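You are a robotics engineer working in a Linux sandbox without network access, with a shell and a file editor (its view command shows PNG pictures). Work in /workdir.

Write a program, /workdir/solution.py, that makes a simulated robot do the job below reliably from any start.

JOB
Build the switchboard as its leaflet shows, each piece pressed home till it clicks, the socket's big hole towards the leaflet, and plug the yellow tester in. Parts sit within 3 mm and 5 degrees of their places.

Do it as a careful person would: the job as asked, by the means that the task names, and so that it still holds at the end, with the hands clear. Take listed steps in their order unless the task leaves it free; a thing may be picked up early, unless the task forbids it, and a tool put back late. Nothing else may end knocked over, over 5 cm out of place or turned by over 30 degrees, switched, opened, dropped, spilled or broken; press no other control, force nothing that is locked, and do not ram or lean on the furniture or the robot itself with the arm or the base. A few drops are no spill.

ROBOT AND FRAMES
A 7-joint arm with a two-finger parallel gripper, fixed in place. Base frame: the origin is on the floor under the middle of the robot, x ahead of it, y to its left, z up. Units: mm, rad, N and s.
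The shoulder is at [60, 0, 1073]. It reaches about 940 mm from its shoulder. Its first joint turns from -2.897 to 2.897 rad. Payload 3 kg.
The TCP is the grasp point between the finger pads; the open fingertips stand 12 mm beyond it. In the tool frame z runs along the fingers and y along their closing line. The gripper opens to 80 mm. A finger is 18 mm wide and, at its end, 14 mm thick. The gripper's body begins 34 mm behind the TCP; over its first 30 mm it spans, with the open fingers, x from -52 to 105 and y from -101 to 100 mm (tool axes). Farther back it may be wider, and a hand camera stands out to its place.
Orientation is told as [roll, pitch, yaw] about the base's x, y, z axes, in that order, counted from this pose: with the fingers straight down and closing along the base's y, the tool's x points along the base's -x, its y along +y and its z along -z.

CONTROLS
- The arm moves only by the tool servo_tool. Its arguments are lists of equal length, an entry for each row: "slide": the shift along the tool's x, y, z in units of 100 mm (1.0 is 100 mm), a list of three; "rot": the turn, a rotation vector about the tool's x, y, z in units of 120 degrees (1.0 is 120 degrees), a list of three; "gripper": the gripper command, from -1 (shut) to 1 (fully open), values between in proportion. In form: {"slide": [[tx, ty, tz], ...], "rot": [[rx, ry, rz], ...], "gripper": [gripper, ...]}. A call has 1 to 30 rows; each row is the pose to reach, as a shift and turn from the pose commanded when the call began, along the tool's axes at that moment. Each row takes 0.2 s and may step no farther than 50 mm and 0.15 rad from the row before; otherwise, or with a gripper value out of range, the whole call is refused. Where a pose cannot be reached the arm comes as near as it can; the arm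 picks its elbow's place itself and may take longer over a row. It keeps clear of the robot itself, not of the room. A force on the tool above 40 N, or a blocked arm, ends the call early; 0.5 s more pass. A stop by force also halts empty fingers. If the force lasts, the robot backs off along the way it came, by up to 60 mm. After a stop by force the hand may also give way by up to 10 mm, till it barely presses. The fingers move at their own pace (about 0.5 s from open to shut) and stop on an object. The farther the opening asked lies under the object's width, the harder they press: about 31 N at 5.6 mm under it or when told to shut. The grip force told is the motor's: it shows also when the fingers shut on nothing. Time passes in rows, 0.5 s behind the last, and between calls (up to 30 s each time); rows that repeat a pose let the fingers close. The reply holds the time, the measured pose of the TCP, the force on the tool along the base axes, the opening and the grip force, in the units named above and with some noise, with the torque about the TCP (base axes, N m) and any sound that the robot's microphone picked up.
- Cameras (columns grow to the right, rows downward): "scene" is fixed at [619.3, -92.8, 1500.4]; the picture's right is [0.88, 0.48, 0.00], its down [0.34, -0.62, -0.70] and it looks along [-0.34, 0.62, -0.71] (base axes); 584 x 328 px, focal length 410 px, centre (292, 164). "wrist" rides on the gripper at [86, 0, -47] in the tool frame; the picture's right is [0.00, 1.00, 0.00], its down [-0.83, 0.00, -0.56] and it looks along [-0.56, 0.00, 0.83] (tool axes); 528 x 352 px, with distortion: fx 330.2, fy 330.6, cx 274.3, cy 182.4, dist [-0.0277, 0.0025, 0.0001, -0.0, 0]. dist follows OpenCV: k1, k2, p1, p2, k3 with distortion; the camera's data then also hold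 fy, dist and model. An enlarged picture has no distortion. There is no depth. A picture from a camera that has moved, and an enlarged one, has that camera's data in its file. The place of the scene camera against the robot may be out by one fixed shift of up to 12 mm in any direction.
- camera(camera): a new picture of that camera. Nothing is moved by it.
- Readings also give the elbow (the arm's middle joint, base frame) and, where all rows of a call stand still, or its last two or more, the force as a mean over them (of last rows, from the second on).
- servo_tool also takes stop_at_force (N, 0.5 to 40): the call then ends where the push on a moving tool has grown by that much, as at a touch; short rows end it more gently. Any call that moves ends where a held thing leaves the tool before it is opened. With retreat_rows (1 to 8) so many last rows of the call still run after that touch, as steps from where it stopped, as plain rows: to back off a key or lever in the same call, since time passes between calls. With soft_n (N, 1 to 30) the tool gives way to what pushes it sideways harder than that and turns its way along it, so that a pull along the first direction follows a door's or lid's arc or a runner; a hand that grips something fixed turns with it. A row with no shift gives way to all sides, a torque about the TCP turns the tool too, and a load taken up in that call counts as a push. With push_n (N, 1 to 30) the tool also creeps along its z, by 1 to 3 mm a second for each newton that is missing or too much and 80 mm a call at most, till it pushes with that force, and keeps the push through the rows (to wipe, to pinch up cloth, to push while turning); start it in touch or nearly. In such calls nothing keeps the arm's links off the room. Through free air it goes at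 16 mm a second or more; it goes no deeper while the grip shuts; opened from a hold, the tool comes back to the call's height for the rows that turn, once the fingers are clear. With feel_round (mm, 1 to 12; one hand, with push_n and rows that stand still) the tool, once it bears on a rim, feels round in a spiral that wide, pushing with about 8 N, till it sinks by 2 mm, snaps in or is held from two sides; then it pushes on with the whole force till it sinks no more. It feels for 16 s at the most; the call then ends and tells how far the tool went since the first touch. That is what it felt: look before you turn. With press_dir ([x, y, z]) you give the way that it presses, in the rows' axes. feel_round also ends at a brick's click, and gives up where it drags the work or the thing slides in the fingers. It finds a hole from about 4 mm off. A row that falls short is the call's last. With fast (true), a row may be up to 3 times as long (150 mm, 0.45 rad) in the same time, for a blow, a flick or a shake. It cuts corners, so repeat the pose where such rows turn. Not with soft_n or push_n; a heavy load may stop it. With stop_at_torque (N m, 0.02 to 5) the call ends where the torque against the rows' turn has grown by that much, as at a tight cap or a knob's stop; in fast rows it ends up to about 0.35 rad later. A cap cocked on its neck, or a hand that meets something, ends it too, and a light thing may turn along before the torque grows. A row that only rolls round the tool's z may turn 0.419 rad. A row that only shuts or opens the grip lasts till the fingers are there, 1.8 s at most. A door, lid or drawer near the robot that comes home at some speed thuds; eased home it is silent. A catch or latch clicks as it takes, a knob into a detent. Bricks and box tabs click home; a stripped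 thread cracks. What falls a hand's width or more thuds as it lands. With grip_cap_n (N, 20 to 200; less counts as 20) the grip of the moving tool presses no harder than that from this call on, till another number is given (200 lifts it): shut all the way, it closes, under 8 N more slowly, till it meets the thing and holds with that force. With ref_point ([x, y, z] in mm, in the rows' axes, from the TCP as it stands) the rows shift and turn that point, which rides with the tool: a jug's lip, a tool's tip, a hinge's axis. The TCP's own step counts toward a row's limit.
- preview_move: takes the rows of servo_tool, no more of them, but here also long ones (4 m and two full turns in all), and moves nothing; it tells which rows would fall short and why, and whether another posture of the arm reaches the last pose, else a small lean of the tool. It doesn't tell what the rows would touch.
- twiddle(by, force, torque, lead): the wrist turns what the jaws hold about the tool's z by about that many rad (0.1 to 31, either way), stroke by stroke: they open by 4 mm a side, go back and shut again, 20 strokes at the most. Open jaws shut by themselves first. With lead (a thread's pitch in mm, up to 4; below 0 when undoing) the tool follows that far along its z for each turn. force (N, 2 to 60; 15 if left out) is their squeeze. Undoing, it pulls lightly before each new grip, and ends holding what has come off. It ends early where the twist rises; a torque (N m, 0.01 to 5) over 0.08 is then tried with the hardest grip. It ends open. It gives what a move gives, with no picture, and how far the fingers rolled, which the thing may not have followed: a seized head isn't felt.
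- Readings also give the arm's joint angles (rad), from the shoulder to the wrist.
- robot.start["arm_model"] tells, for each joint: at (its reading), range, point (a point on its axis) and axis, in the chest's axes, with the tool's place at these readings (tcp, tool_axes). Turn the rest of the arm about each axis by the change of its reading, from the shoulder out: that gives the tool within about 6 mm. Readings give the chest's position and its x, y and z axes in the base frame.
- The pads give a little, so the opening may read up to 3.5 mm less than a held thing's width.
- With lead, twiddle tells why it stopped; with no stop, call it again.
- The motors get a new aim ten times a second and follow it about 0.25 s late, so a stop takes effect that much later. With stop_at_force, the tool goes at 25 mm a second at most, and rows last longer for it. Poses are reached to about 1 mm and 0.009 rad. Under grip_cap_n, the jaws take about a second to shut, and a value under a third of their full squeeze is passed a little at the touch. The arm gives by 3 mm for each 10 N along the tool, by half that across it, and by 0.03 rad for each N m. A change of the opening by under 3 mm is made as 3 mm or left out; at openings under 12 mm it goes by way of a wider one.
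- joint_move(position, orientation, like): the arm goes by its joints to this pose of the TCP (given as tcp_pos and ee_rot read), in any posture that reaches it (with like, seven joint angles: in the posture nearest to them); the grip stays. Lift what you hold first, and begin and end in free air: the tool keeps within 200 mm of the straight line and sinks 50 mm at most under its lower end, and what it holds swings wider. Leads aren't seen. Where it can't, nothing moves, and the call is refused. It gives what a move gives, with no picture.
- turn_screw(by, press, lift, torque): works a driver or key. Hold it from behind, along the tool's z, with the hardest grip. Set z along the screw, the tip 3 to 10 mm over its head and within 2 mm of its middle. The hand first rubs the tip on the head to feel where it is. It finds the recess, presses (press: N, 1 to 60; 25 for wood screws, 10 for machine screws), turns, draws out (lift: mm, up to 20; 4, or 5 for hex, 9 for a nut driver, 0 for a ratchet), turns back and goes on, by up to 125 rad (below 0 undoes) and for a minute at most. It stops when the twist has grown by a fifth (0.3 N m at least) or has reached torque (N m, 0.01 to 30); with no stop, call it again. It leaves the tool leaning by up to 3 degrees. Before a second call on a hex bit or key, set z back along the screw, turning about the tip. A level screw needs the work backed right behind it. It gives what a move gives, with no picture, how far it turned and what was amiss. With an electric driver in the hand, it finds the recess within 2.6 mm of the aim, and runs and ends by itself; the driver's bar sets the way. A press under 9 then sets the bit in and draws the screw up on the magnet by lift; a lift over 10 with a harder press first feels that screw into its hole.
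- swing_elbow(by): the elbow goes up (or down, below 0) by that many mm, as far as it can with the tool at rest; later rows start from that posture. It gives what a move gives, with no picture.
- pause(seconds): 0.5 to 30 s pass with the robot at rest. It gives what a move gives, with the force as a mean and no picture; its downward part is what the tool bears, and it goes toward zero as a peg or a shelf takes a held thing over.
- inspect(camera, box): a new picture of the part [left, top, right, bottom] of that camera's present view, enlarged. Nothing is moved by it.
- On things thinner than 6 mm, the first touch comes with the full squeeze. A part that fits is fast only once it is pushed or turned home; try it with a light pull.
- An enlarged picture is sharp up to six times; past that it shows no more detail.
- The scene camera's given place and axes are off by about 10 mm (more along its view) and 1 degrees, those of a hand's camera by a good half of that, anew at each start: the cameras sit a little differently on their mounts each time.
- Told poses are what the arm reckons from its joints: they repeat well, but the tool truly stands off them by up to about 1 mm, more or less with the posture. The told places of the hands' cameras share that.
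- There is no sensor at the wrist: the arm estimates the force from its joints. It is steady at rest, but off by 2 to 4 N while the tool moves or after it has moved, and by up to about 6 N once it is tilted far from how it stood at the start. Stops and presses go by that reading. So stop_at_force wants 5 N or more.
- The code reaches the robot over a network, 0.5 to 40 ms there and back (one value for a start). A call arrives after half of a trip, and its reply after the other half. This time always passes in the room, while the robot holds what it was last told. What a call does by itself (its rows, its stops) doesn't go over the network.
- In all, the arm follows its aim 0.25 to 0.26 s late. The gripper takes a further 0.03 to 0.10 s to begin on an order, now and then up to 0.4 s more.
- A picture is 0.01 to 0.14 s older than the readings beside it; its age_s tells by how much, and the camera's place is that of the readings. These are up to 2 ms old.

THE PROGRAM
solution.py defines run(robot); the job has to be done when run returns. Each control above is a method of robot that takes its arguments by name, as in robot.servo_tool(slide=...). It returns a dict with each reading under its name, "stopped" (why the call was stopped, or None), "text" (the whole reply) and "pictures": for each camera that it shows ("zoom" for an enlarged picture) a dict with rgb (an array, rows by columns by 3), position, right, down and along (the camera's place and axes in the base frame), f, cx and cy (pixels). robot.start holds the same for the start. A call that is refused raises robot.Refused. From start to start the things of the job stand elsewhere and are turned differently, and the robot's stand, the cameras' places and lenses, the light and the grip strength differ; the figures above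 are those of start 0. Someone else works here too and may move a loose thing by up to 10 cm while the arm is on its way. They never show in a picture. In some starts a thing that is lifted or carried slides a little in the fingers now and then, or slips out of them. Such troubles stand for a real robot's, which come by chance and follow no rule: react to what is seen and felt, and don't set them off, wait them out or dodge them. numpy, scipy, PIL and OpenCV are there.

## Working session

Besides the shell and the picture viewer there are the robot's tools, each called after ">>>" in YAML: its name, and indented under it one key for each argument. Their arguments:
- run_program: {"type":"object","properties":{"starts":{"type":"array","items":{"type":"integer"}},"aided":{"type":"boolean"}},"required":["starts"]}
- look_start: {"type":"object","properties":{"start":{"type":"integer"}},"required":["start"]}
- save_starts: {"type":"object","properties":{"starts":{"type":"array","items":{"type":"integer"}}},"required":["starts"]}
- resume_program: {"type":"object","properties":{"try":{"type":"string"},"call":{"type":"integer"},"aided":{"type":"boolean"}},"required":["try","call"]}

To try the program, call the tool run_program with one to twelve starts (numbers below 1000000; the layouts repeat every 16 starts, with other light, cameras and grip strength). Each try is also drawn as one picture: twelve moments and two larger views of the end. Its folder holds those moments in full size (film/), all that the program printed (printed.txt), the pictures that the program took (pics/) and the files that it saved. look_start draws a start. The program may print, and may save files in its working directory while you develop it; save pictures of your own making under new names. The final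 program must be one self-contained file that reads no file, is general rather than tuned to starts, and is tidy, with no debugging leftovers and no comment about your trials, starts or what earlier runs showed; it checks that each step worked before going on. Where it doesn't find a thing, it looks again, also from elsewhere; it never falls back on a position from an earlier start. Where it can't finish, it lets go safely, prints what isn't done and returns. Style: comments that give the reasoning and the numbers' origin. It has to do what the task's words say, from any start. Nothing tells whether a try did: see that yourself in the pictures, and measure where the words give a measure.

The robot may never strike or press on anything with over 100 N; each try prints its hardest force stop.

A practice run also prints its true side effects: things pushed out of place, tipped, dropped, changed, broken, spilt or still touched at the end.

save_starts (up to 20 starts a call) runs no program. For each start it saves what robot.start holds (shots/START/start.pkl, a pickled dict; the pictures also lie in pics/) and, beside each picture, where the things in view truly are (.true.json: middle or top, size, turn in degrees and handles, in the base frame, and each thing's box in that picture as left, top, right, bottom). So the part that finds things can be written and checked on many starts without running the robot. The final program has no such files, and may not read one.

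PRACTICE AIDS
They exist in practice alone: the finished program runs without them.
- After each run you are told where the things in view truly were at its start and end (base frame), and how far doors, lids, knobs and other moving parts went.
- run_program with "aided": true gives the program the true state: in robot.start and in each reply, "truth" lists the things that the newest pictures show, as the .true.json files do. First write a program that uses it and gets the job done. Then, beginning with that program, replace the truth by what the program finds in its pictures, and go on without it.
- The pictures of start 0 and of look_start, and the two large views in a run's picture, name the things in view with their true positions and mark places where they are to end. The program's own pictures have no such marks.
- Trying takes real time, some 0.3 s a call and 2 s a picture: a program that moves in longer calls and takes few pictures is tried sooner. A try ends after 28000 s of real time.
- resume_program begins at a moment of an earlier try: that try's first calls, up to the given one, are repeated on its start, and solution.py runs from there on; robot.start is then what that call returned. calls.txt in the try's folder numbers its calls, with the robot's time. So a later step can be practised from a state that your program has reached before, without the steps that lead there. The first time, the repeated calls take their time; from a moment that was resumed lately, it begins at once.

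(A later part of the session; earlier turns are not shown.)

```bash
cd /workdir; wc -l src/*.py dev/*.py; cat src/k_handle.py src/l_job.py
```

```text
   185 src/a_geom.py
    59 src/b_shapes.py
   216 src/c_fit.py
   105 src/d0_box.py
   101 src/d1_colour.py
   216 src/d2_find.py
   188 src/e_arm.py
   164 src/f_scene.py
   111 src/g_hand.py
   111 src/h_pilot.py
   310 src/i_grips.py
   125 src/j_look.py
   198 src/k_handle.py
   118 src/l_job.py
    41 dev/base0.py
    22 dev/cal1.py
    32 dev/cal2.py
    38 dev/data.py
     4 dev/ed.py
    42 dev/exp1.py
    19 dev/fake.py
    13 dev/kin0.py
    32 dev/lib.py
     2 dev/maps.py
    63 dev/metro.py
    15 dev/mont.py
     8 dev/ov.py
    10 dev/showlog.py
    30 dev/survey1.py
    34 dev/survey2.py
    11 dev/t_box.py
    20 dev/t_find.py
     6 dev/t_ik.py
    28 dev/t_plan.py
    25 dev/t_scene.py
    14 dev/t_tester.py
   107 dev/tail.py
    26 dev/tri.py
    15 dev/truth.py
  2864 total


# ======================================================================
# Handling
# ======================================================================
class Handler:
    """Picks, sets down and mounts parts; every step is checked, and raises Trouble if it failed."""
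    HOVER = 45.0            # from here the camera has the part in the middle of its picture
    PUSH = 30.0             # the firmest push that a push fit is said to need
    # How far a part hangs over its seat for the last look: just clear of all it has to enter.
    LAST_LOOK = {GRID: 12.0, COVER: 24.0, TESTER: 28.0}
    # Openings at which both fingertips bear on a part's rim and on no button or lamp, and that rim's height.
    PRESS_ON = {GRID: (50.0, GRID_TOP), COVER: (55.0, COVER.high[2]), TESTER: (22.0, TESTER_TOP)}
    HOME = 1.0              # what the arm can be off by; a part that stands no higher is home

    def __init__(self, hand, pilot, eyes):
        self.hand, self.pilot, self.eyes = hand, pilot, eyes
        self.held = self.grip = self.hold = None        # the part, its pinch and its pose in tool axes
        self.aim = None                                 # the tool pose that the present step works at

    @property
    def scene(self):
        return self.eyes.scene

    def rise(self, height):
        self.pilot.go(raised(self.hand.T, height), step=10)

    def pick(self, part, grip):
        hand, pilot = self.hand, self.pilot
        pilot.terrain, self.aim = self.scene.terrain(), grip.tool(part.T)
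        hand.set_opening(grip.opening)
        pilot.travel(grip.tool(part.T, self.HOVER))
        self.eyes.confirm(part)
        above, tool = grip.tool(part.T, grip.depth + 6), grip.tool(part.T)
        if hand.feel(above, 4) < 2.5:
            hand.settle(above)
            hand.feel(tool)
        if apart(hand.T, tool)[0] > 2.5:
            raise Trouble(f'the hand met something on the way to the {part.name}')
        hand.set_opening(grip.width - 10)       # twice what the full squeeze needs
        self.held, self.grip = part, grip
        self.hold = shift(y=-(inv(hand.T) @ tool)[1, 3]) @ inv(hand.T) @ part.T       # the jaws centre it
        if not self.grips_well():
            self.release()
            raise Trouble(f'the fingers missed the {part.name}')
        pilot.terrain, pilot.load = self.scene.terrain([part]), apply(self.hold, part.shape.points)
        if hand.feel(pose(grip.tool(part.T, 35)[:3, 3] - tool[:3, 3]) @ hand.T, 5, 15) > 5:
            raise Trouble(f'the {part.name} is caught')
        self.check_grip()

    def grips_well(self):
        """The pads give, so a held part reads up to 3.5 mm thinner than it is."""
        return -4 < self.hand.opening - self.grip.width < 2.5

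    def check_grip(self):
        if not self.grips_well():
            raise Trouble(f'the {self.held.name} is not properly in the fingers')

    def release(self):
        part = self.held
        part.T = landed(part.shape, self.hand.T @ self.hold)
        self.hand.set_opening(self.grip.opening)
        self.held, self.pilot.load = None, np.zeros((0, 3))
        self.rise(self.HOVER)

    def _fit_held(self, view):
        """Between flat pads a part can only slide, and turn about the closing line; a round one also rolls."""
        tool, shape, fits = self.hand.T, self.held.shape, []
        rolls, play = ((0, -0.2, 0.2), 0.1) if shape is TESTER else ((0,), 0.03)
        for slide, twist in ((4, 0.15), (10, 0.45)):
            slides = (0, -slide, slide)
            for x, z, angle, roll in itertools.product(slides, slides, (0, -twist, twist), rolls):
                guess = tool @ shift(x, 0, z) @ turn('y', angle) @ self.hold @ turn('z', roll)
                fits.append(Fit(shape, guess, (5, 0.15, 5, play, 0.15, play), tool[:3, :3]))
                fit_edges(fits[-1:], [view], (3, 1.5, 1))
            best = max(fits, key=lambda fit: fit.support)
            if best.support > 0.55:
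                break
        return best

    def look_in_hand(self, target=None):
        """Measure how the part sits in the fingers; with a target on the board, also the board's
        pose in the same picture, so that the camera's errors cancel. Gives the board's pose."""
        hand, scene, part = self.hand, self.scene, self.held
        self.check_grip()
        poses = [hand.T @ self.hold] + ([] if target is None else [target])
        view = self.eyes.picture(np.vstack([apply(T, part.shape.corners) for T in poses]), 15)
        fits = [self._fit_held(view)]
        if target is not None:
            fits.append(Fit(scene.built(), scene.board, (1, 1, 0.7, 0.003, 0.003, 0.005)))
        fit_edges(fits, [view], (2, 1.2, 0.8, 0.6), lens=hand.lens)
        hand.lens.error = hand.lens.expected.copy()
        self.fits = fits
        if fits[0].support < 0.3:
            raise Trouble(f'the {part.name} has shifted in the fingers')
        self.hold = inv(hand.T) @ fits[0].T
        self.pilot.load = apply(self.hold, part.shape.points)
        return fits[-1].T

    def set_down(self, goal):
        hand = self.hand
        self.aim = goal @ inv(self.hold)
        self.pilot.travel(raised(self.aim, 30))
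        self.look_in_hand()
        hand.settle(raised(goal, 12) @ inv(self.hold))
        if hand.feel(raised(goal, -2) @ inv(self.hold), 1, 5) > 8:
            raise Trouble(f'the {self.held.name} met something on its way to the table')
        self.release()

    def mount(self, seat):
        """Bring the held part into its seat and press it home."""
        hand, part = self.hand, self.held
        on_board, clicks = inv(self.scene.board) @ seat, hand.clicks
        lift = self.LAST_LOOK.get(part.shape, 36.0)
        self.aim = seat @ inv(self.hold)
        self.pilot.travel(raised(self.aim, lift))
        for _ in range(3):
            hand.settle(raised(seat, lift) @ inv(self.hold))
            seat = self.look_in_hand(seat) @ on_board
            hand.settle(raised(seat, lift - 4) @ inv(self.hold))
            tool = seat @ inv(self.hold)
            hand.feel(raised(tool, -1), 1.5)
            self.check_grip()
            if part.shape is COVER:     # the inner finger stops on the modules; it drops the rest of the way
                break
            on_rim = hand.T[2, 3] - tool[2, 3] > 3.5
            deepest = hand.press(self.PUSH, **({'feel_round': 3} if on_rim else {'soft_n': 3}))
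            if hand.clicks > clicks or deepest[2, 3] - tool[2, 3] < 3.5:
                break
            self.rise(tool[2, 3] + lift - hand.T[2, 3])
        else:
            raise Trouble(f'the {part.name} does not go in')
        self.release()
        if hand.clicks == clicks or part.shape is TESTER:
            proud = self.press(part, seat)
            if proud > (self.HOME if hand.clicks == clicks else 3 * self.HOME):
                raise Trouble(f'the {part.name} does not go home')
        part.T, part.mounted = self.scene.board @ on_board, True

    def press(self, part, seat):
        """Press a part that lies in its seat with the fingertips; tells how far it still stands proud."""
        hand, pilot = self.hand, self.pilot
        straddle, height = self.PRESS_ON.get(part.shape, (37.0, FLANGE[1]))
        tools = [seat @ shift(z=height + TIP) @ spin @ DOWN for spin in spun(LEVEL, 180)]
        tool = min(tools, key=lambda T: (pilot.posture(T) is None, apart(T, hand.T)[1]))
        pilot.terrain = self.scene.terrain()
        hand.set_opening(straddle)
        pilot.travel(raised(tool, 30))
        hand.settle(raised(tool, 18))
        hand.feel(raised(tool, -1), 1.5)
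        deepest = hand.press(self.PUSH)
        self.rise(self.HOVER)
        return deepest[2, 3] - tool[2, 3]

    def drag(self, part, tool, way):
        """Draw a part over the table under the shut fingertips."""
        hand, pilot = self.hand, self.pilot
        pilot.terrain, self.aim = self.scene.terrain(), tool
        hand.set_opening(0)
        pilot.travel(raised(tool, self.HOVER))
        before = part.middle
        self.eyes.confirm(part)
        tool = pose((part.middle - before) * [1, 1, 0]) @ tool
        hand.feel(raised(tool, 6), 4)
        if hand.feel(raised(tool, -4), 1, 5) > 8:
            raise Trouble(f'the hand met something on the way to the {part.name}')
        hand.rows([np.eye(4)] * 3, push_n=7, press_dir=(-UP @ hand.T[:3, :3]).tolist())
        hand.line(pose(way) @ hand.T, 3, push_n=7, press_dir=(-UP @ hand.T[:3, :3]).tolist(), stop_at_force=15)
        self.rise(self.HOVER)
        part.T = pose(0.6 * way) @ part.T       # it slips or rolls under the fingers
        self.eyes.examine(part)
        if part.T is None:
            raise Trouble(f'the {part.name} did not go where it was drawn')

    def back_out(self):
        """After trouble: get clear, and lay what is still in the fingers on a free part of the table."""
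        hand, pilot, part = self.hand, self.pilot, self.held
        hand.feel(raised(hand.T, self.HOVER), 5, 20)
        if part is not None and hand.opening > hand.asked + 1.5:
            planner = Planner(pilot, self.scene, part, pilot.terrain)
            G = inv(self.hold)
            for stance in (pose(R=(hand.T @ self.hold)[:3, :3]), pose(R=(DOWN @ self.hold)[:3, :3])):
                goal = planner.lay(self.grip, G, stance, hand.T[:3, 3])[1]
                if goal is not None:
                    pilot.travel(raised(goal, 30) @ G)
                    hand.feel(raised(goal, -2) @ G, 1.5, 5)
                    self.release()
                    return
            raise Trouble(f'there is no room to put the {part.name} down')
        self.held, pilot.load = None, np.zeros((0, 3))

    def let_go(self):
        """The last resort: lower what is held till it touches, and leave it there."""
        hand = self.hand
        if self.held is not None:
            hand.feel(raised(hand.T, self.scene.table[2, 3] + TIP - hand.T[2, 3]), 5)
            hand.set_opening(self.grip.opening)
        hand.feel(raised(hand.T, self.HOVER), 5, 20)


# ======================================================================
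# The job
# ======================================================================
class Job:
    """Decides what to do next, from the scene as it is known."""
    AWKWARD = 4.0           # a pick that costs more has under 4.5 mm of room and a poor hold
    MOST_STEPS = 70         # ten parts, at the worst drawn out, turned twice and mounted, and as many mishaps
    MOST_TROUBLES = 5       # in a row

    def __init__(self, robot):
        self.hand = Hand(robot)
        self.pilot = Pilot(self.hand)
        self.eyes = Surveyor(self.hand, self.pilot)
        self.handler = Handler(self.hand, self.pilot, self.eyes)

    @property
    def scene(self):
        return self.eyes.scene

    def loose(self):
        return [part for part in self.scene.parts if not part.mounted and part.T is not None]

    def planner(self, part, without=(), extra=()):
        return Planner(self.pilot, self.scene, part, self.scene.terrain([part, *without], extra))

    def must_go_early(self, part):
        """Whether the growing board would run into the part, or bar the hand from it."""
        scene = self.scene
        earlier = scene.parts[:scene.parts.index(part)]
        x, y, z = np.abs(apply(inv(scene.table) @ part.T, part.shape.points)).T
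        if ((x < COVER.high[0] + 4) & (y < COVER.high[1] + 4) & (z > BOX_HEIGHT - 6)).any():
            return True
        board = [(other.shape, scene.board @ other.seat) for other in earlier]
        return self.planner(part, self.loose(), board).ease() > self.AWKWARD

    def choose(self, part, may_mount, waiting=()):
        """The next step for the part, or for a neighbour that is in its way, as a function to call."""
        planner = self.planner(part)
        ease = planner.ease()
        move = (may_mount and planner.mount(part.T)) or planner.shift_over()
        if move is None or ease > self.AWKWARD:
            limit = ease if move else np.inf
            drag = None if part.shape in REST_HEIGHT else planner.drag(ease)
            relief = {other: 1.5 + self.planner(part, [other]).ease() for other in self.loose()
                      if other not in (part, *waiting) and other.shape not in REST_HEIGHT
                      and np.linalg.norm(other.middle - part.middle) < part.shape.radius + 100}
            for other in sorted(relief, key=relief.get):
                step = relief[other] < (drag[0] if drag else limit) and self.choose(other, False, (*waiting, part))
                if step:
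                    return step
            if drag:
                return lambda: self.handler.drag(part, *drag[1:])
        return move and (lambda: self.carry_out(move))

    def carry_out(self, move):
        self.handler.pick(move.part, move.grip)
        if move.mounts:
            self.handler.mount(move.goal)
        else:
            self.handler.set_down(move.goal)

    def next_step(self):
        scene = self.scene
        if not scene.parts[0].mounted:
            for part in self.loose():
                step = part.shape not in REST_HEIGHT and self.must_go_early(part) and self.choose(part, False)
                if step:
                    return step
        part = next(part for part in scene.parts if not part.mounted)
        if part.T is None:
            raise Trouble(f'the {part.name} is not to be seen')
        step = self.choose(part, True)
        if not step:
            raise Trouble(f'there is no way to take the {part.name}')
        return step

    def undone(self):
        return [part for part in (self.scene.parts if self.scene else kit()) if not part.mounted]

    def work(self):
        """Step by step; after any trouble the hand gets clear and the table is looked at anew."""
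        troubles = 0            # since the last step that went well
        for _ in range(self.MOST_STEPS):
            if not self.undone() or troubles > self.MOST_TROUBLES:
                return
            try:
                if not self.eyes.ready:
                    self.eyes.first_look(troubles)
                elif troubles:
                    self.handler.back_out()
                    self.eyes.survey(troubles - 1)
                self.handler.aim = None
                self.next_step()()
                troubles = 0
            except (Trouble, self.hand.robot.Refused) as trouble:
                print('Looking again:', trouble)
                troubles += 1
                if self.handler.aim is not None:
                    self.scene.setbacks.append(self.handler.aim)

    def withdraw(self):
        """Put down what is still held, and lift the hand clear."""
        try:
            self.handler.back_out()
        except (Trouble, self.hand.robot.Refused):
            self.handler.let_go()


def run(robot):
    job = Job(robot)
    try:
        job.work()
    finally:
        job.withdraw()
        undone = ', '.join(part.name for part in job.undone())
        print('Not done: ' + undone if undone else 'The switchboard is built.')
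```

```bash
cd /workdir; cat src/i_grips.py
```

```text
# ======================================================================
# Ways to hold the parts, and what to do with them
# ======================================================================
X, Y, Z = np.eye(3)


class Grip:
    """A pinch on a part, told in the part's axes.

    The fingers close along `closing` on two faces `width` apart, whose mean has the corners `face`.
    They lean by `lean` about that line (above 0 the camera rises) and reach `depth` mm under the
    faces' top; `gap` is the air beside each of them on the way down.
    """

    def __init__(self, closing, face, width, lean, depth, gap, cost):
        self.closing, self.face, self.width = closing, np.array(face, float), width
        self.lean, self.depth, self.opening = lean, depth, width + 2 * gap
        self.cost = cost + 1.5 * abs(lean)

    def tool(self, T, height=0.0):
        """The tool's pose for the part at T, or `height` mm before it on the way down the faces."""
        y = T[:3, :3] @ self.closing
        x = unit(np.cross(y, -UP))
        down, face = np.cross(x, y), apply(T, self.face)
        tool = pose(face.mean(0), np.column_stack([x, y, down])) @ turn('y', self.lean) @ shift(z=-PAD)
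        reached = (apply(tool, [(-9, 0, TIP), (9, 0, TIP)]) @ down).max() - (face @ down).min()
        return pose((self.depth - height - reached) * down) @ tool

    def points(self):
        return np.vstack([hand_points(self.opening), finger_points(self.width)])


# Leans that the hand's camera and the block on its back allow next to the table. A module needs
# 86 degrees to stand up; they are shared between picking it up and setting it down.
LEANS = deg([0, -7, 7, -14, 14, -20, 20, -26, -30, 30, 40, 46, 50])
DEPTHS = ((19, 0), (16, 0.1), (13, 0.4), (10, 0.9), (6.5, 1.6))     # and the price of a shallow hold
GAPS = ((7, 0), (3.5, 0.8))
TESTER_SIDE = ((0, 0, 6), (0, 0, 25))


def grips(shape, T):
    """All pinches of the shape at T whose closing line is about level, the cheapest first."""
    leans, depths, gaps = LEANS, DEPTHS, GAPS
    if shape is GRID:
        # Through two windows, or at an end where the middle is out of reach. The fingers just fit.
        spans = [(x, 2 * PITCH + 2.4, 0.03 * abs(x)) for x in PITCH * np.arange(-2, 2)] + [(-104.5, 29, 3), (104.5, 29, 3)]
        faces = [(X, [(x, 0, GRID_TOP)], width, cost) for x, width, cost in spans]
        leans, depths, gaps = LEANS[:5], ((5, 0), (3.5, 1.5)), ((2, 0),)
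    elif shape is COVER:
        # By one rail, and only just deep enough: the inner finger will hang over the modules.
        faces = [(Y, [(x, y, 12)], 22.5, abs(x) / 30) for x in (23, -23, 55, -55) for y in (-34.75, 34.75)]
        leans, depths, gaps = LEANS[:5], ((5.5, 0), (3, 2)), ((2.5, 0),)
    elif shape is TESTER:
        level = np.cross(T[2, :3], Z)
        first = heading(level) if np.linalg.norm(level) > 0.1 else 0.0
        faces = [(turn('z', first + a)[:3, 0], TESTER_SIDE, 2 * TESTER_RADIUS, 0) for a in deg(np.arange(0, 180, 15))]
        if abs(T[2, 2]) < 0.5:      # lying, its faces are the lines at the height of its axis
            depths = ((14, 0), (10, 0.2), (6.5, 0.9))
        elif T[2, 2] < 0:           # overturned, its pins must stay clear of the hand
            depths = DEPTHS[1:]
    else:
        half = shape.high[0]
        faces = [(Y, [(x, 0, z) for x in (-half, half) for z in FLANGE], 45, 0)]
        faces += [(X, [(0, y + shove, z) for y in (-22.5, 22.5) for z in FLANGE], 2 * half, 0.2 + abs(shove) / 20)
                  for shove in ((0, -10, 10) if abs(T[2, 1]) < 0.5 else (0,))]
        if abs(T[2, 2]) < 0.5:      # lying, it can be taken by its body too
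            faces += [(Y, [(x, 0, 11) for x in (1.4 - half, half - 1.4)], 41.6, 1)]
        elif T[2, 2] < 0:           # overturned, its plate is too near the table
            faces = [(closing, [(0, 0, 2.2), (0, 0, 20)], width, 0) for closing, width in ((Y, 41.6), (X, 2 * half - 2.7))]
        # Across the lane behind the box it may only be had between its foot and its face.
        faces += [(Z, [(x, 0, shape.middle[2]) for x in (1.4 - half, half - 1.4)], min(shape.high[2], 34.2), 2.5)]
    faces = [(sign * closing, *rest) for closing, *rest in faces for sign in (1, -1) if abs(T[2, :3] @ closing) < 0.37]
    if shape is COVER:      # only an end shows where it is lengthwise, so the camera has to be on the nearer one's side
        faces = [(closing, face, width, cost + 5 * (closing[1] * face[0][0] > 0)) for closing, face, width, cost in faces]
    return sorted((Grip(closing, face, width, lean, depth, gap, cost + shallow + tight + 4 * abs(T[2, :3] @ closing))
                   for closing, face, width, cost in faces
                   for lean, (depth, shallow), (gap, tight) in itertools.product(leans, depths, gaps)),
                  key=lambda grip: grip.cost)


def landed(shape, T, floor):
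    """Where a part comes to rest that is let go in touch with the floor: it rocks onto its nearest side."""
    up = T[2, :3]
    if shape is TESTER:
        side = -Z if up[2] < -0.65 else unit(up * [1, 1, 0] + 1e-6 * Y)
    else:
        sides = [LEVEL, OVERTURNED] + [turn(axis, sign * LYING) for axis in 'xy' for sign in (1, -1)]
        side = max((R[2, :3] for R in sides), key=lambda normal: normal @ up)
    corners = apply(T, shape.corners)
    pivot = corners[corners[:, 2].argmin()]
    T = pose(pivot, rotmat(unit(np.cross(T[:3, :3] @ side, UP)) * angle_between(side, up))) @ pose(-pivot) @ T
    return raised(T, floor - apply(T, shape.corners)[:, 2].min())


class Move:
    """A pick, and the pose that the part is brought to: its seat, or a place on the table."""

    def __init__(self, part, grip, goal, mounts, cost):
        self.part, self.grip, self.goal, self.mounts, self.cost = part, grip, goal, mounts, cost


class Shove:
    """A level shift of a part by the shut fingers, which start at `tool`: on top of it or behind it."""
    GAP = 3.0           # the air between the part and fingers that come down behind it

    def __init__(self, part, tool, way, on_top, cost):
        self.part, self.tool, self.way, self.on_top, self.cost = part, tool, way, on_top, cost


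class Planner:
    """Chooses the next move for a part in a terrain that holds everything but this part."""
    CRAMPED = {18.0: 0, 12.0: 0.1, 7.5: 0.3, 4.5: 0.8, 3.0: 1.8, 1.5: 4}       # by the room round the hand

    def __init__(self, pilot, scene, part, terrain):
        self.pilot, self.scene, self.part, self.shape, self.terrain = pilot, scene, part, part.shape, terrain

    def over_table(self, tool, grip):
        """Whether the fingers stay 2 mm over the table, and the hand, which is known less well, 5 mm."""
        corners = np.vstack([apply(T, FINGER.corners) for T in finger_poses(grip.opening)])
        return self.terrain.lowest(corners, tool) > 2 and self.terrain.lowest(HAND.corners, tool) > 5

    def price(self, tool, grip, least=1.5):
        """What it costs to bring the hand straight down to a pose; infinite if it can't be done."""
        if not self.over_table(tool, grip):
            return np.inf
        # In the grid's windows the fingertips may touch its rest.
        room = self.terrain.room(grip.points(), raised(tool, 6 * (self.shape is GRID)))
        q = self.pilot.posture(tool, self.terrain) if room >= least else None
        if q is None or self.pilot.posture(raised(tool, 50), self.terrain) is None:
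            return np.inf
        by_wall = room < 12 and self.terrain.room(HAND.corners, raised(tool, 220)) < 12
        failures = sum(alike(tool, setback, 20) for setback in self.scene.setbacks)
        return self.CRAMPED[room] + 0.5 * self.pilot.arm.strain(q) + 1.5 * failures + 3 * by_wall

    def seats(self, grip, G):
        """The seat poses that can be reached holding the part like this, with their costs."""
        slant = angle_between(G[:3, 2], -Z)
        if self.shape is TESTER:
            fits = slant < deg(45) and grip.depth > 12
        elif self.shape in (GRID, COVER):
            fits = True
        else:   # neighbours and the grid leave only the upper part of the plate's ends free
            fits = slant < deg(13) and grip.closing[1] and grip.depth < FLANGE[1] - FLANGE[0]
        for spin in spun(LEVEL, 360 if self.shape in (GRID, SOCKET, TESTER) else 180) if fits else ():
            seat = self.scene.board @ self.part.seat @ spin
            # The cover is let go as low as the inner finger can get; the less it drops the better.
            drop = self.terrain.sunk(apply(seat @ G, grip.points())) if self.shape is COVER else 0
            lift = 3 if self.shape is TESTER else 15
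            yield seat, self.price(raised(seat @ G, lift), grip) + 4 * slant + 0.3 * drop

    def stances(self):
        """The ways the part may be set down, by how many more regrips it then needs."""
        if self.shape in (GRID, COVER):
            return [[LEVEL]]
        if self.shape is not TESTER:
            # A module tips over at 24 degrees, so let go at half of that it rocks onto its foot.
            return [[LEVEL, turn('y', deg(12)), turn('y', deg(-12))],
                    [turn(axis, sign * LYING) for axis in ('yx' if self.shape is SOCKET else 'y') for sign in (1, -1)]]
        # The tester can't stand on its pins. From lying it is plugged in with the hand aslant, which
        # the board and the arm allow only if the right side was up. A regrip can roll it by 30 degrees.
        spins, good = spun(LEVEL, 10), []
        for spin in spins:
            T = turn('y', deg(90)) @ spin
            pinches = [Grip(sign * np.cross(T[2, :3], Z), TESTER_SIDE, 2 * TESTER_RADIUS, LEANS.max(), 14, 7, 0)
                       for sign in (1, -1)]
            good.append(any(cost < 4.5 for grip in pinches for _, cost in self.seats(grip, inv(T) @ grip.tool(T))))
        good = ndimage.minimum_filter1d(good, 3, mode='wrap')
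        return [[turn('y', deg(tilt)) @ spin for spin, near in zip(spins, ndimage.maximum_filter1d(good, size, mode='wrap'))
                 if near for tilt in (90, 74, 106)] for size in (1, 7, 13, 19, 25)]

    def mount(self, T):
        """The best move straight from T to the seat, or None."""
        best = None
        for grip in grips(self.shape, T):
            if best and grip.cost > best.cost:
                break
            tool = grip.tool(T)
            seat, cost = min(self.seats(grip, inv(T) @ tool), key=lambda s: s[1], default=(None, np.inf))
            cost += grip.cost
            if cost < (best.cost if best else np.inf):
                cost += self.price(tool, grip)
                if cost < (best.cost if best else np.inf):
                    best = Move(self.part, grip, seat, True, cost)
        return best

    def stance(self, grip, G, stances):
        """The least awkward of the stances for setting the part down held like this, and its cost."""
        options = []
        for k, R in enumerate(stances):
            _, sideways, down = np.clip(-R[2, :3] @ G[:3, :3], -1, 1)
            if abs(sideways) < 0.3 and down > 0.4:
                options.append((max(np.arccos(down), 0.7) + 3 * abs(sideways) + 0.001 * k, R))
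        return next(((cost, R) for cost, R in sorted(options, key=lambda option: option[0])
                     if self.over_table(self.terrain.table @ resting(self.shape, R) @ G, grip)), (np.inf, None))

    def picks(self, T, stances):
        """The four cheapest grips at T that allow one of the stances, as (cost, grip, stance)."""
        found = []
        for grip in grips(self.shape, T):
            if len(found) == 4 and grip.cost + 0.7 > found[-1][0]:
                break
            tool = grip.tool(T)
            if self.over_table(tool, grip):
                cost, stance = self.stance(grip, inv(T) @ tool, stances)
                cost += grip.cost + (self.price(tool, grip) if stance is not None else 0)
                if cost < np.inf:
                    found = sorted(found + [(cost, grip, stance)], key=lambda f: f[0])[:4]
        return found

    def spots(self, near):
        """Free places on the table between the robot and the box, the roomy and near ones first."""
        free = cv2.distanceTransform(np.uint8(self.terrain.heights < -1), cv2.DIST_L2, 3) * Terrain.CELL
        local = np.array([(x, y, 0) for x in range(-225, 246, 30) for y in range(-305, -94, 30)], float)
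        room, spots = free[Terrain.cells(local)], apply(self.terrain.table, local)
        reach = np.linalg.norm((spots - self.pilot.arm.shoulder)[:, :2], axis=1)
        # A part that slips may bounce 10 cm, so keep twice that from the table's edge; the hand wants room by the wall.
        exposed = np.maximum(self.scene.edge + 200 - local[:, 1], 0) + np.maximum(self.scene.wall + 150 - local[:, 0], 0)
        cost = (np.maximum(75 - room, 0) / 25 + np.linalg.norm((spots - near)[:, :2], axis=1) / 200
                + np.abs(reach - 520) / 200 + exposed / 60)
        for setback in self.scene.setbacks:
            cost += 3 * (np.linalg.norm(spots - setback[:3, 3], axis=1) < 70)
        return [(cost[k], spots[k]) for k in np.argsort(cost) if room[k] > min(self.shape.radius, 50) + 8]

    def lay(self, grip, G, stance, near, goes_on=None):
        """The best pose on the table for the part held like this, from which `goes_on` is true; and its cost."""
        options = []
        for spot_cost, spot in self.spots(near):
            if len(options) >= 12 and spot_cost + 1 > min(cost for cost, _ in options):
                break
            for R in spun(stance, 20):
                T = pose(spot) @ resting(self.shape, R)
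                turned = abs(wrap(heading((T @ G)[:3, 1]) - heading((self.part.T @ G)[:3, 1])))
                cost = spot_cost + 0.2 * turned + self.price(T @ G, grip, 7.5)
                if cost < np.inf:
                    options.append((cost, T))
        options.sort(key=lambda option: option[0])
        return next(((cost, T) for cost, T in options[:40]
                     if goes_on is None or goes_on(landed(self.shape, T, self.terrain.table[2, 3]))), (np.inf, None))

    def shift_over(self):
        """The best move to a free place, and into a stance from which the fewest further moves are needed."""
        T, ranks = self.part.T, self.stances()
        tests = [self.mount] + [lambda laid, better=better: self.picks(laid, better) for better in ranks]
        for stances, goes_on in zip(ranks, tests):
            best = None
            for cost, grip, stance in self.picks(T, stances):
                if best is None or cost + 1 < best.cost:
                    more, goal = self.lay(grip, inv(T) @ grip.tool(T), stance, self.part.middle, goes_on)
                    if goal is not None and (best is None or cost + more < best.cost):
                        best = Move(self.part, grip, goal, False, cost + more)
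            if best:
                return best
        return None

    def ease(self, T=None, limit=np.inf):
        """The cost of the easiest way to take the part up. Where there is none it is 12 and more,
        by how much of the table within 50 mm is taken: freeing a part may need several steps."""
        T = self.part.T if T is None else T
        around = apply(T, self.shape.middle) + np.vstack([ring(r, 0, n=24) for r in (30, 40, 50)])
        limit = min(limit, 12 + 20 * np.mean(self.terrain.height_at(around) > self.terrain.table[2, 3]))
        for grip in grips(self.shape, T):
            if grip.cost < limit:
                limit = min(limit, grip.cost + self.price(grip.tool(T), grip))
        return limit

    def shove(self, limit):
        """The best way to push or draw the part to where it is easier to take than `limit`, or None."""
        T, best = self.part.T, None
        outline = apply(T, self.shape.points)
        ground = max(self.terrain.table[2, 3], outline[:, 2].min()) + 2
        topples = self.shape is TESTER and T[2, 2] > 0.5
        for distance, angle in itertools.product((20, 40, 65, 95), deg(np.arange(0, 360, 20))):
            way = distance * np.array([np.cos(angle), np.sin(angle), 0])
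            # It may start in touch with something, but has to come clear of it at once.
            swept = np.vstack([outline + t * unit(way) for t in np.arange(5, distance + 6, 5)])
            if (self.terrain.height_at(swept) > np.maximum(swept[:, 2], ground)).any():
                continue
            # Fingertips on top hold hardly better than the table does, unless the part rolls.
            rolls = self.shape is TESTER and abs(T[2, 2]) < 0.5 and abs(T[:3, 2] @ unit(way)) < 0.4
            effort = 1 + distance / 80 + 6 * topples + 0.7 * self.part.shoves
            cost = effort + self.ease(pose(way) @ T, limit - effort)
            for on_top, risk in ((False, 1.5 * rolls), (True, 2 * (not rolls))):
                tool = self._shover(way, on_top) if cost + risk < limit - 0.01 else None
                if tool is not None:
                    best, limit = Shove(self.part, tool, way, on_top, cost + risk), cost + risk
        return best

    def _shover(self, way, on_top):
        """Where the shut fingers start: on the part's top, or on the ground behind it. None if they can't."""
        ahead, corners = unit(way), apply(self.part.T, self.shape.corners)
        middle = apply(self.part.T, TESTER_BODY.middle if self.shape is TESTER else self.shape.middle)
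        pinch, options = Grip(Y, [middle], 0, 0, 0, 0, 0), [(np.inf, None)]
        for lean, R in itertools.product(LEANS[:7], spun(turn('z', heading(ahead)) @ DOWN, 30 if on_top else 90)):
            R = R @ turn('y', lean)
            if on_top:
                tool = pose((*middle[:2], corners[:, 2].max())) @ R @ shift(9 * np.sign(lean), 0, -TIP)
            else:
                points = apply(R, hand_points(0))
                height = corners[:, 2].min() + 4 - points[:, 2].min()
                low = points[points[:, 2] + height < corners[:, 2].max() + 1]
                behind = (low @ ahead).max() - ((corners - middle) @ ahead).min() + Shove.GAP
                if np.abs(low[:, :2]).max() > 40:      # more than the fingers would reach the part
                    continue
                tool = pose((*(middle - behind * ahead)[:2], height)) @ R
            stroke = way + Shove.GAP * ahead
            cost = 3 * abs(lean) + max(self.price(pose(t * stroke) @ tool, pinch, 3) for t in (0, 0.33, 0.67, 1))
            options.append((cost, tool if cost < np.inf else None))
        return min(options, key=lambda option: option[0])[1]
```

```bash
cd /workdir; cat src/j_look.py src/h_pilot.py
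```

```text
# ======================================================================
# Looking
# ======================================================================
class Surveyor:
    """Takes the pictures that build the scene and keep it up to date."""
    FIRST_RIM = 720 + BOX_HEIGHT        # a table of standard height; only the first guess
    # Target in the table's frame, distance, slant and its side, yaw of the hand (degrees from the
    # board's y). The box views differ enough in all three to tell the camera's mount.
    BOX_VIEWS = (((0, 0, BOX_HEIGHT), 240, 36, -80, -80), ((0, 0, BOX_HEIGHT), 220, 0, 0, 0),
                 ((0, 0, BOX_HEIGHT), 240, 36, 80, 80))
    TABLE_VIEWS = (((-110, 80, 0), 340, 12, 70, 90), ((-130, -220, 0), 390, 12, 20, 0),
                   ((190, -220, 0), 390, 12, -20, 0), ((200, 50, 0), 340, 12, -70, -90), ((0, 90, 0), 320, 0, 0, -130))

    def __init__(self, hand, pilot):
        self.hand, self.pilot, self.scene = hand, pilot, None
        self.ready = False      # whether the camera is calibrated and the walls are known

    def picture(self, points=None, border=10.0):
        return classify(self.hand.picture(points, border), self.scene.white)

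    def _aim(self, target, distance, slant, side, yaw):
        table = self.scene.table
        direction = table @ turn('z', deg(side)) @ turn('x', deg(slant))
        self.pilot.aim(apply(table, target), distance, -direction[:3, 2], heading(table[:3, 1]) + deg(yaw))

    def _spot_box(self, attempt):
        """The box's rough pose. If the arm hides it, the hand draws in and turns between looks."""
        hand = self.hand
        for yaw in deg([0, 50, -100, -50, 100]):
            pictures = hand.robot.start['pictures'].values()
            if yaw or attempt:
                out = (hand.T[:3, 3] - hand.arm.shoulder) * [1, 1, 0]
                self.pilot.go(pose(360 * unit(out) - out) @ hand.T @ turn('z', yaw))
                pictures = [hand.robot.camera(camera=name)['pictures'][name] for name in ('scene', 'wrist')]
            views = [View(picture, Lens()) for picture in pictures]
            T, score = max((find_box(view, self.FIRST_RIM, view.on_level(view.centre, self.FIRST_RIM), 450)
                            for view in views), key=lambda found: found[1])
            if score > 0.3:
                return T
        raise Trouble('the box is not to be seen')

    def first_look(self, attempt=0):
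        """Find the box, calibrate the hand camera on it, and map the table."""
        hand, pilot = self.hand, self.pilot
        hand.lens = Lens()
        self.scene = scene = Scene(self._spot_box(attempt))
        pilot.terrain = scene.terrain()
        # The hand may start next to a wall, so it comes in front of the box before it turns.
        box = scene.board[:3, 3]
        pilot.go(pose(box - 220 * unit((box - hand.arm.shoulder) * [1, 1, 0]) + 230 * UP, hand.T[:3, :3]), step=40)
        self._aim((0, 0, BOX_HEIGHT), 300, 24, 0, 0)
        views = [hand.picture()]
        T, score = find_box(views[0], box[2], box, 250)
        if score > 0.3:
            scene.board = T
        for view in self.BOX_VIEWS:
            self._aim(*view)
            views.append(hand.picture(apply(scene.board, BOX.corners)))
        for view in self.TABLE_VIEWS:
            self._aim(*view)
            views.append(hand.picture())
        fit = calibrate(views, scene.board, hand.lens)
        if fit.support < 0.3:
            raise Trouble('the box does not look as expected')
        hand.lens.freeze()
        scene.board, scene.white = fit.T, box_white(views, fit.T)
        views = [classify(view, scene.white) for view in views]
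        scene.find_walls(views)
        self.ready = True
        self._map(views)

    def survey(self, attempt=0):
        """Map the table anew; each further attempt looks from other sides."""
        self.pilot.terrain = self.scene.terrain()
        views = []
        for target, distance, slant, side, yaw in self.BOX_VIEWS[1:2] + self.TABLE_VIEWS:
            with contextlib.suppress(NoWay):
                self._aim(target, distance, slant + 12 * (attempt > 0), side + 130 * attempt, yaw)
            views.append(self.picture())
        self._map(views)

    def _map(self, views):
        scene = self.scene
        doubtful = scene.locate_all(views)
        scene.map_clutter(views)
        for part in doubtful:
            self.examine(part, views)
        scene.infer_block()
        scene.map_clutter(views)
        self.pilot.terrain = scene.terrain()

    def examine(self, part, earlier=()):
        """Find the part again close up, from three sides; its pose is None if it isn't there."""
        scene, views, middle = self.scene, list(earlier), part.middle
        self.pilot.terrain = scene.terrain()
        around = middle + part.shape.radius * np.vstack([ring(0.8, 0, n=12), ring(0.5, -0.5, n=12)])
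        around[:, 2] = np.maximum(around[:, 2], scene.table[2, 3] + 2)
        for side in ((-0.7, 0.1), (0.7, 0.1), (0, 0.3 if apply(inv(scene.board), middle)[1] < 0 else -0.3)):
            direction = unit(scene.board[:3, :2] @ side - UP)
            with contextlib.suppress(NoWay):
                self.pilot.aim(middle, 150 + part.shape.radius, direction, None, scene.things([part]), around)
            views.append(self.picture(around, 45))
        sighting = scene.locate(part, views, middle, anyhow=True)
        part.T, part.examined = sighting and sighting.T, True

    def recheck(self, part):
        self.examine(part)
        if part.T is None:
            raise Trouble(f'the {part.name} is not where it was')

    def confirm(self, part):
        """Refine the part's pose from where the hand is; tells whether it is about where it was thought."""
        view = self.picture(apply(part.T, part.shape.corners), 15)
        evidence, spread = self.scene.evidence([view], [part]), (4, 4, 1, 0.04, 0.04, 0.15)
        sighting = max((Sighting(part.shape, part.T, evidence, spread, start=pose(offset) @ part.T)
                        for offset in [(0, 0, 0)] + ring(5, 0, n=6)), key=lambda s: s.support)
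        if part.shape is SOCKET:
            sighting = rightly_spun(SOCKET, sighting, evidence, spread)
        # True fits have a support of 0.6 and more unless the light is poor, false ones up to 0.56.
        found = sighting.sound and sighting.support > (0.35 if part.examined else 0.58) and alike(sighting.T, part.T)
        if found:
            part.T = sighting.T
        return found


# ======================================================================
# Moving through the room
# ======================================================================
class Pilot:
    """Plans and drives the ways between poses, clear of `terrain`."""

    def __init__(self, hand):
        self.hand, self.arm = hand, hand.arm
        self.terrain = None
        self.load = np.zeros((0, 3))    # points of what is held, in tool axes

    def posture(self, T, terrain=None):
        """The least awkward posture that reaches the pose with the arm in the clear, or None."""
        postures = self.arm.postures(T)
        order = np.argsort(self.arm.strain(postures) + 0.03 * ((postures - self.hand.q) ** 2).sum(1))
        for q in postures[order[:60:5]]:
            if (terrain or self.terrain).clears_balls(self.arm.balls(q)):
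                return q
        return None

    def _leg(self, start, end):
        """Postures on the way between two: the wrist turns as its joints do, the TCP goes straight."""
        n = int(np.ceil(np.abs(end - start).max() / 0.7 + 1e-6))
        first, last = (self.arm.frames(q)[-1][:3, 3] for q in (start, end))
        way = []
        for t in np.arange(1, n) / n:
            q = start + t * (end - start)
            others = self.arm.postures(pose(first + t * (last - first), self.arm.frames(q)[-1][:3, :3]))
            gaps = np.linalg.norm(others - q, axis=1)
            way.append(others[gaps.argmin()] if len(others) and gaps.min() < 0.7 else q)
        return way + [end]

    def _clear(self, way, points, margin):
        for start, end in zip(way, way[1:]):
            for t in np.linspace(0, 1, int(np.abs(end - start).max() / 0.03) + 2):
                q = start + t * (end - start)
                T = self.arm.frames(q)[-1]
                if (self.terrain.room(points, T) < margin or self.terrain.lowest(points, T) < 15
                        or not self.terrain.clears_balls(self.arm.balls(q), 0)):
                    return False
        return True

    def travel(self, goal):
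        """Go to a pose in free air, as low as is safe: straight, else over the top, else by way
        of the open space in front of the box."""
        here = self.hand.T
        hub = apply(self.terrain.table, (0, -170, 0))
        # No height helps next to a wall: there the way need only be as free as its ends.
        points = np.vstack([hand_points(self.hand.opening), self.load])
        margin = np.clip(min(self.terrain.room(points, raised(T, 220)) for T in (here, goal)) - 3, 1.5, 12)
        for by_hub, lift in sorted(itertools.product((False, True), (0, 20, 40, 70, 110, 160, 220)),
                                   key=lambda option: option[1] + 100 * option[0]):
            level = min(here[2, 3], goal[2, 3]) + lift
            first, last = (raised(T, max(level - T[2, 3], 0)) for T in (here, goal))
            corners = [first, last]
            if by_hub:
                hub[2] = max(first[2, 3], last[2, 3])
                corners[1:1] = [pose(hub, first[:3, :3]), pose(hub, last[:3, :3])]
            stops = [self.posture(T) for T in corners]
            if first[2, 3] == here[2, 3]:
                stops[0] = self.hand.q
            if any(q is None for q in stops):
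                continue
            way = stops[:1] + [q for a, b in zip(stops, stops[1:]) for q in self._leg(a, b)]
            if self._clear(way, points, margin):
                break
        else:
            raise NoWay('there is no free way for the arm')
        if first[2, 3] > here[2, 3]:
            self.go(first)
        for q in self._leg(self.hand.q, way[1]) + way[2:]:
            if self.hand.jump(q):
                raise Trouble('a move was stopped: ' + str(self.hand.reading['stopped']))
        if last[2, 3] > goal[2, 3]:
            self.go(goal)

    def go(self, T, **options):
        """A straight move that nothing should stop."""
        stopped = self.hand.line(T, **options)
        if stopped:
            raise Trouble('a move was stopped: ' + str(stopped))

    def aim(self, target, distance, direction=None, yaw=None, occluders=(), spots=()):
        """Bring the camera `distance` mm from the target, looking about along `direction` and with
        the hand about at `yaw`, if given, and with the spots not hidden by the occluders."""
        options = []
        slants = [(0, 0)] + list(itertools.product((12, 24, 36, 48), range(0, 360, 30)))
        for slant, side in deg(slants):
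            along = np.array([np.sin(slant) * np.cos(side), np.sin(slant) * np.sin(side), -np.cos(slant)])
            eye = target - distance * along
            cost = 3 * angle_between(along, direction) if direction is not None else 3 * abs(slant - deg(24))
            if len(spots):
                cost += 6 * hidden(spots, eye, occluders).mean()
            for angle in deg(np.arange(0, 360, 20)):
                right = unit(np.cross((np.cos(angle), np.sin(angle), 0), along))
                T = pose(eye, np.column_stack([right, np.cross(along, right), along])) @ inv(CAMERA)
                turned = abs(wrap(angle - (heading(-self.hand.T[:3, 0]) if yaw is None else yaw)))
                options.append((cost + (0.3 if yaw is None else 1) * turned + 0.8 * angle_between(T[:3, 2], -UP), T))
        points, best, best_cost = hand_points(self.hand.opening), None, np.inf
        for cost, T in sorted(options, key=lambda option: option[0]):
            if cost >= best_cost:
                break
            if self.terrain.room(points, T) >= 18 and self.terrain.lowest(points, T) > 25:
                q = self.posture(T)
                if q is not None and cost + 0.5 * self.arm.strain(q) < best_cost:
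                    best, best_cost = T, cost + 0.5 * self.arm.strain(q)
        if best is None:
            raise NoWay('there is no place to look from')
        self.travel(best)
```

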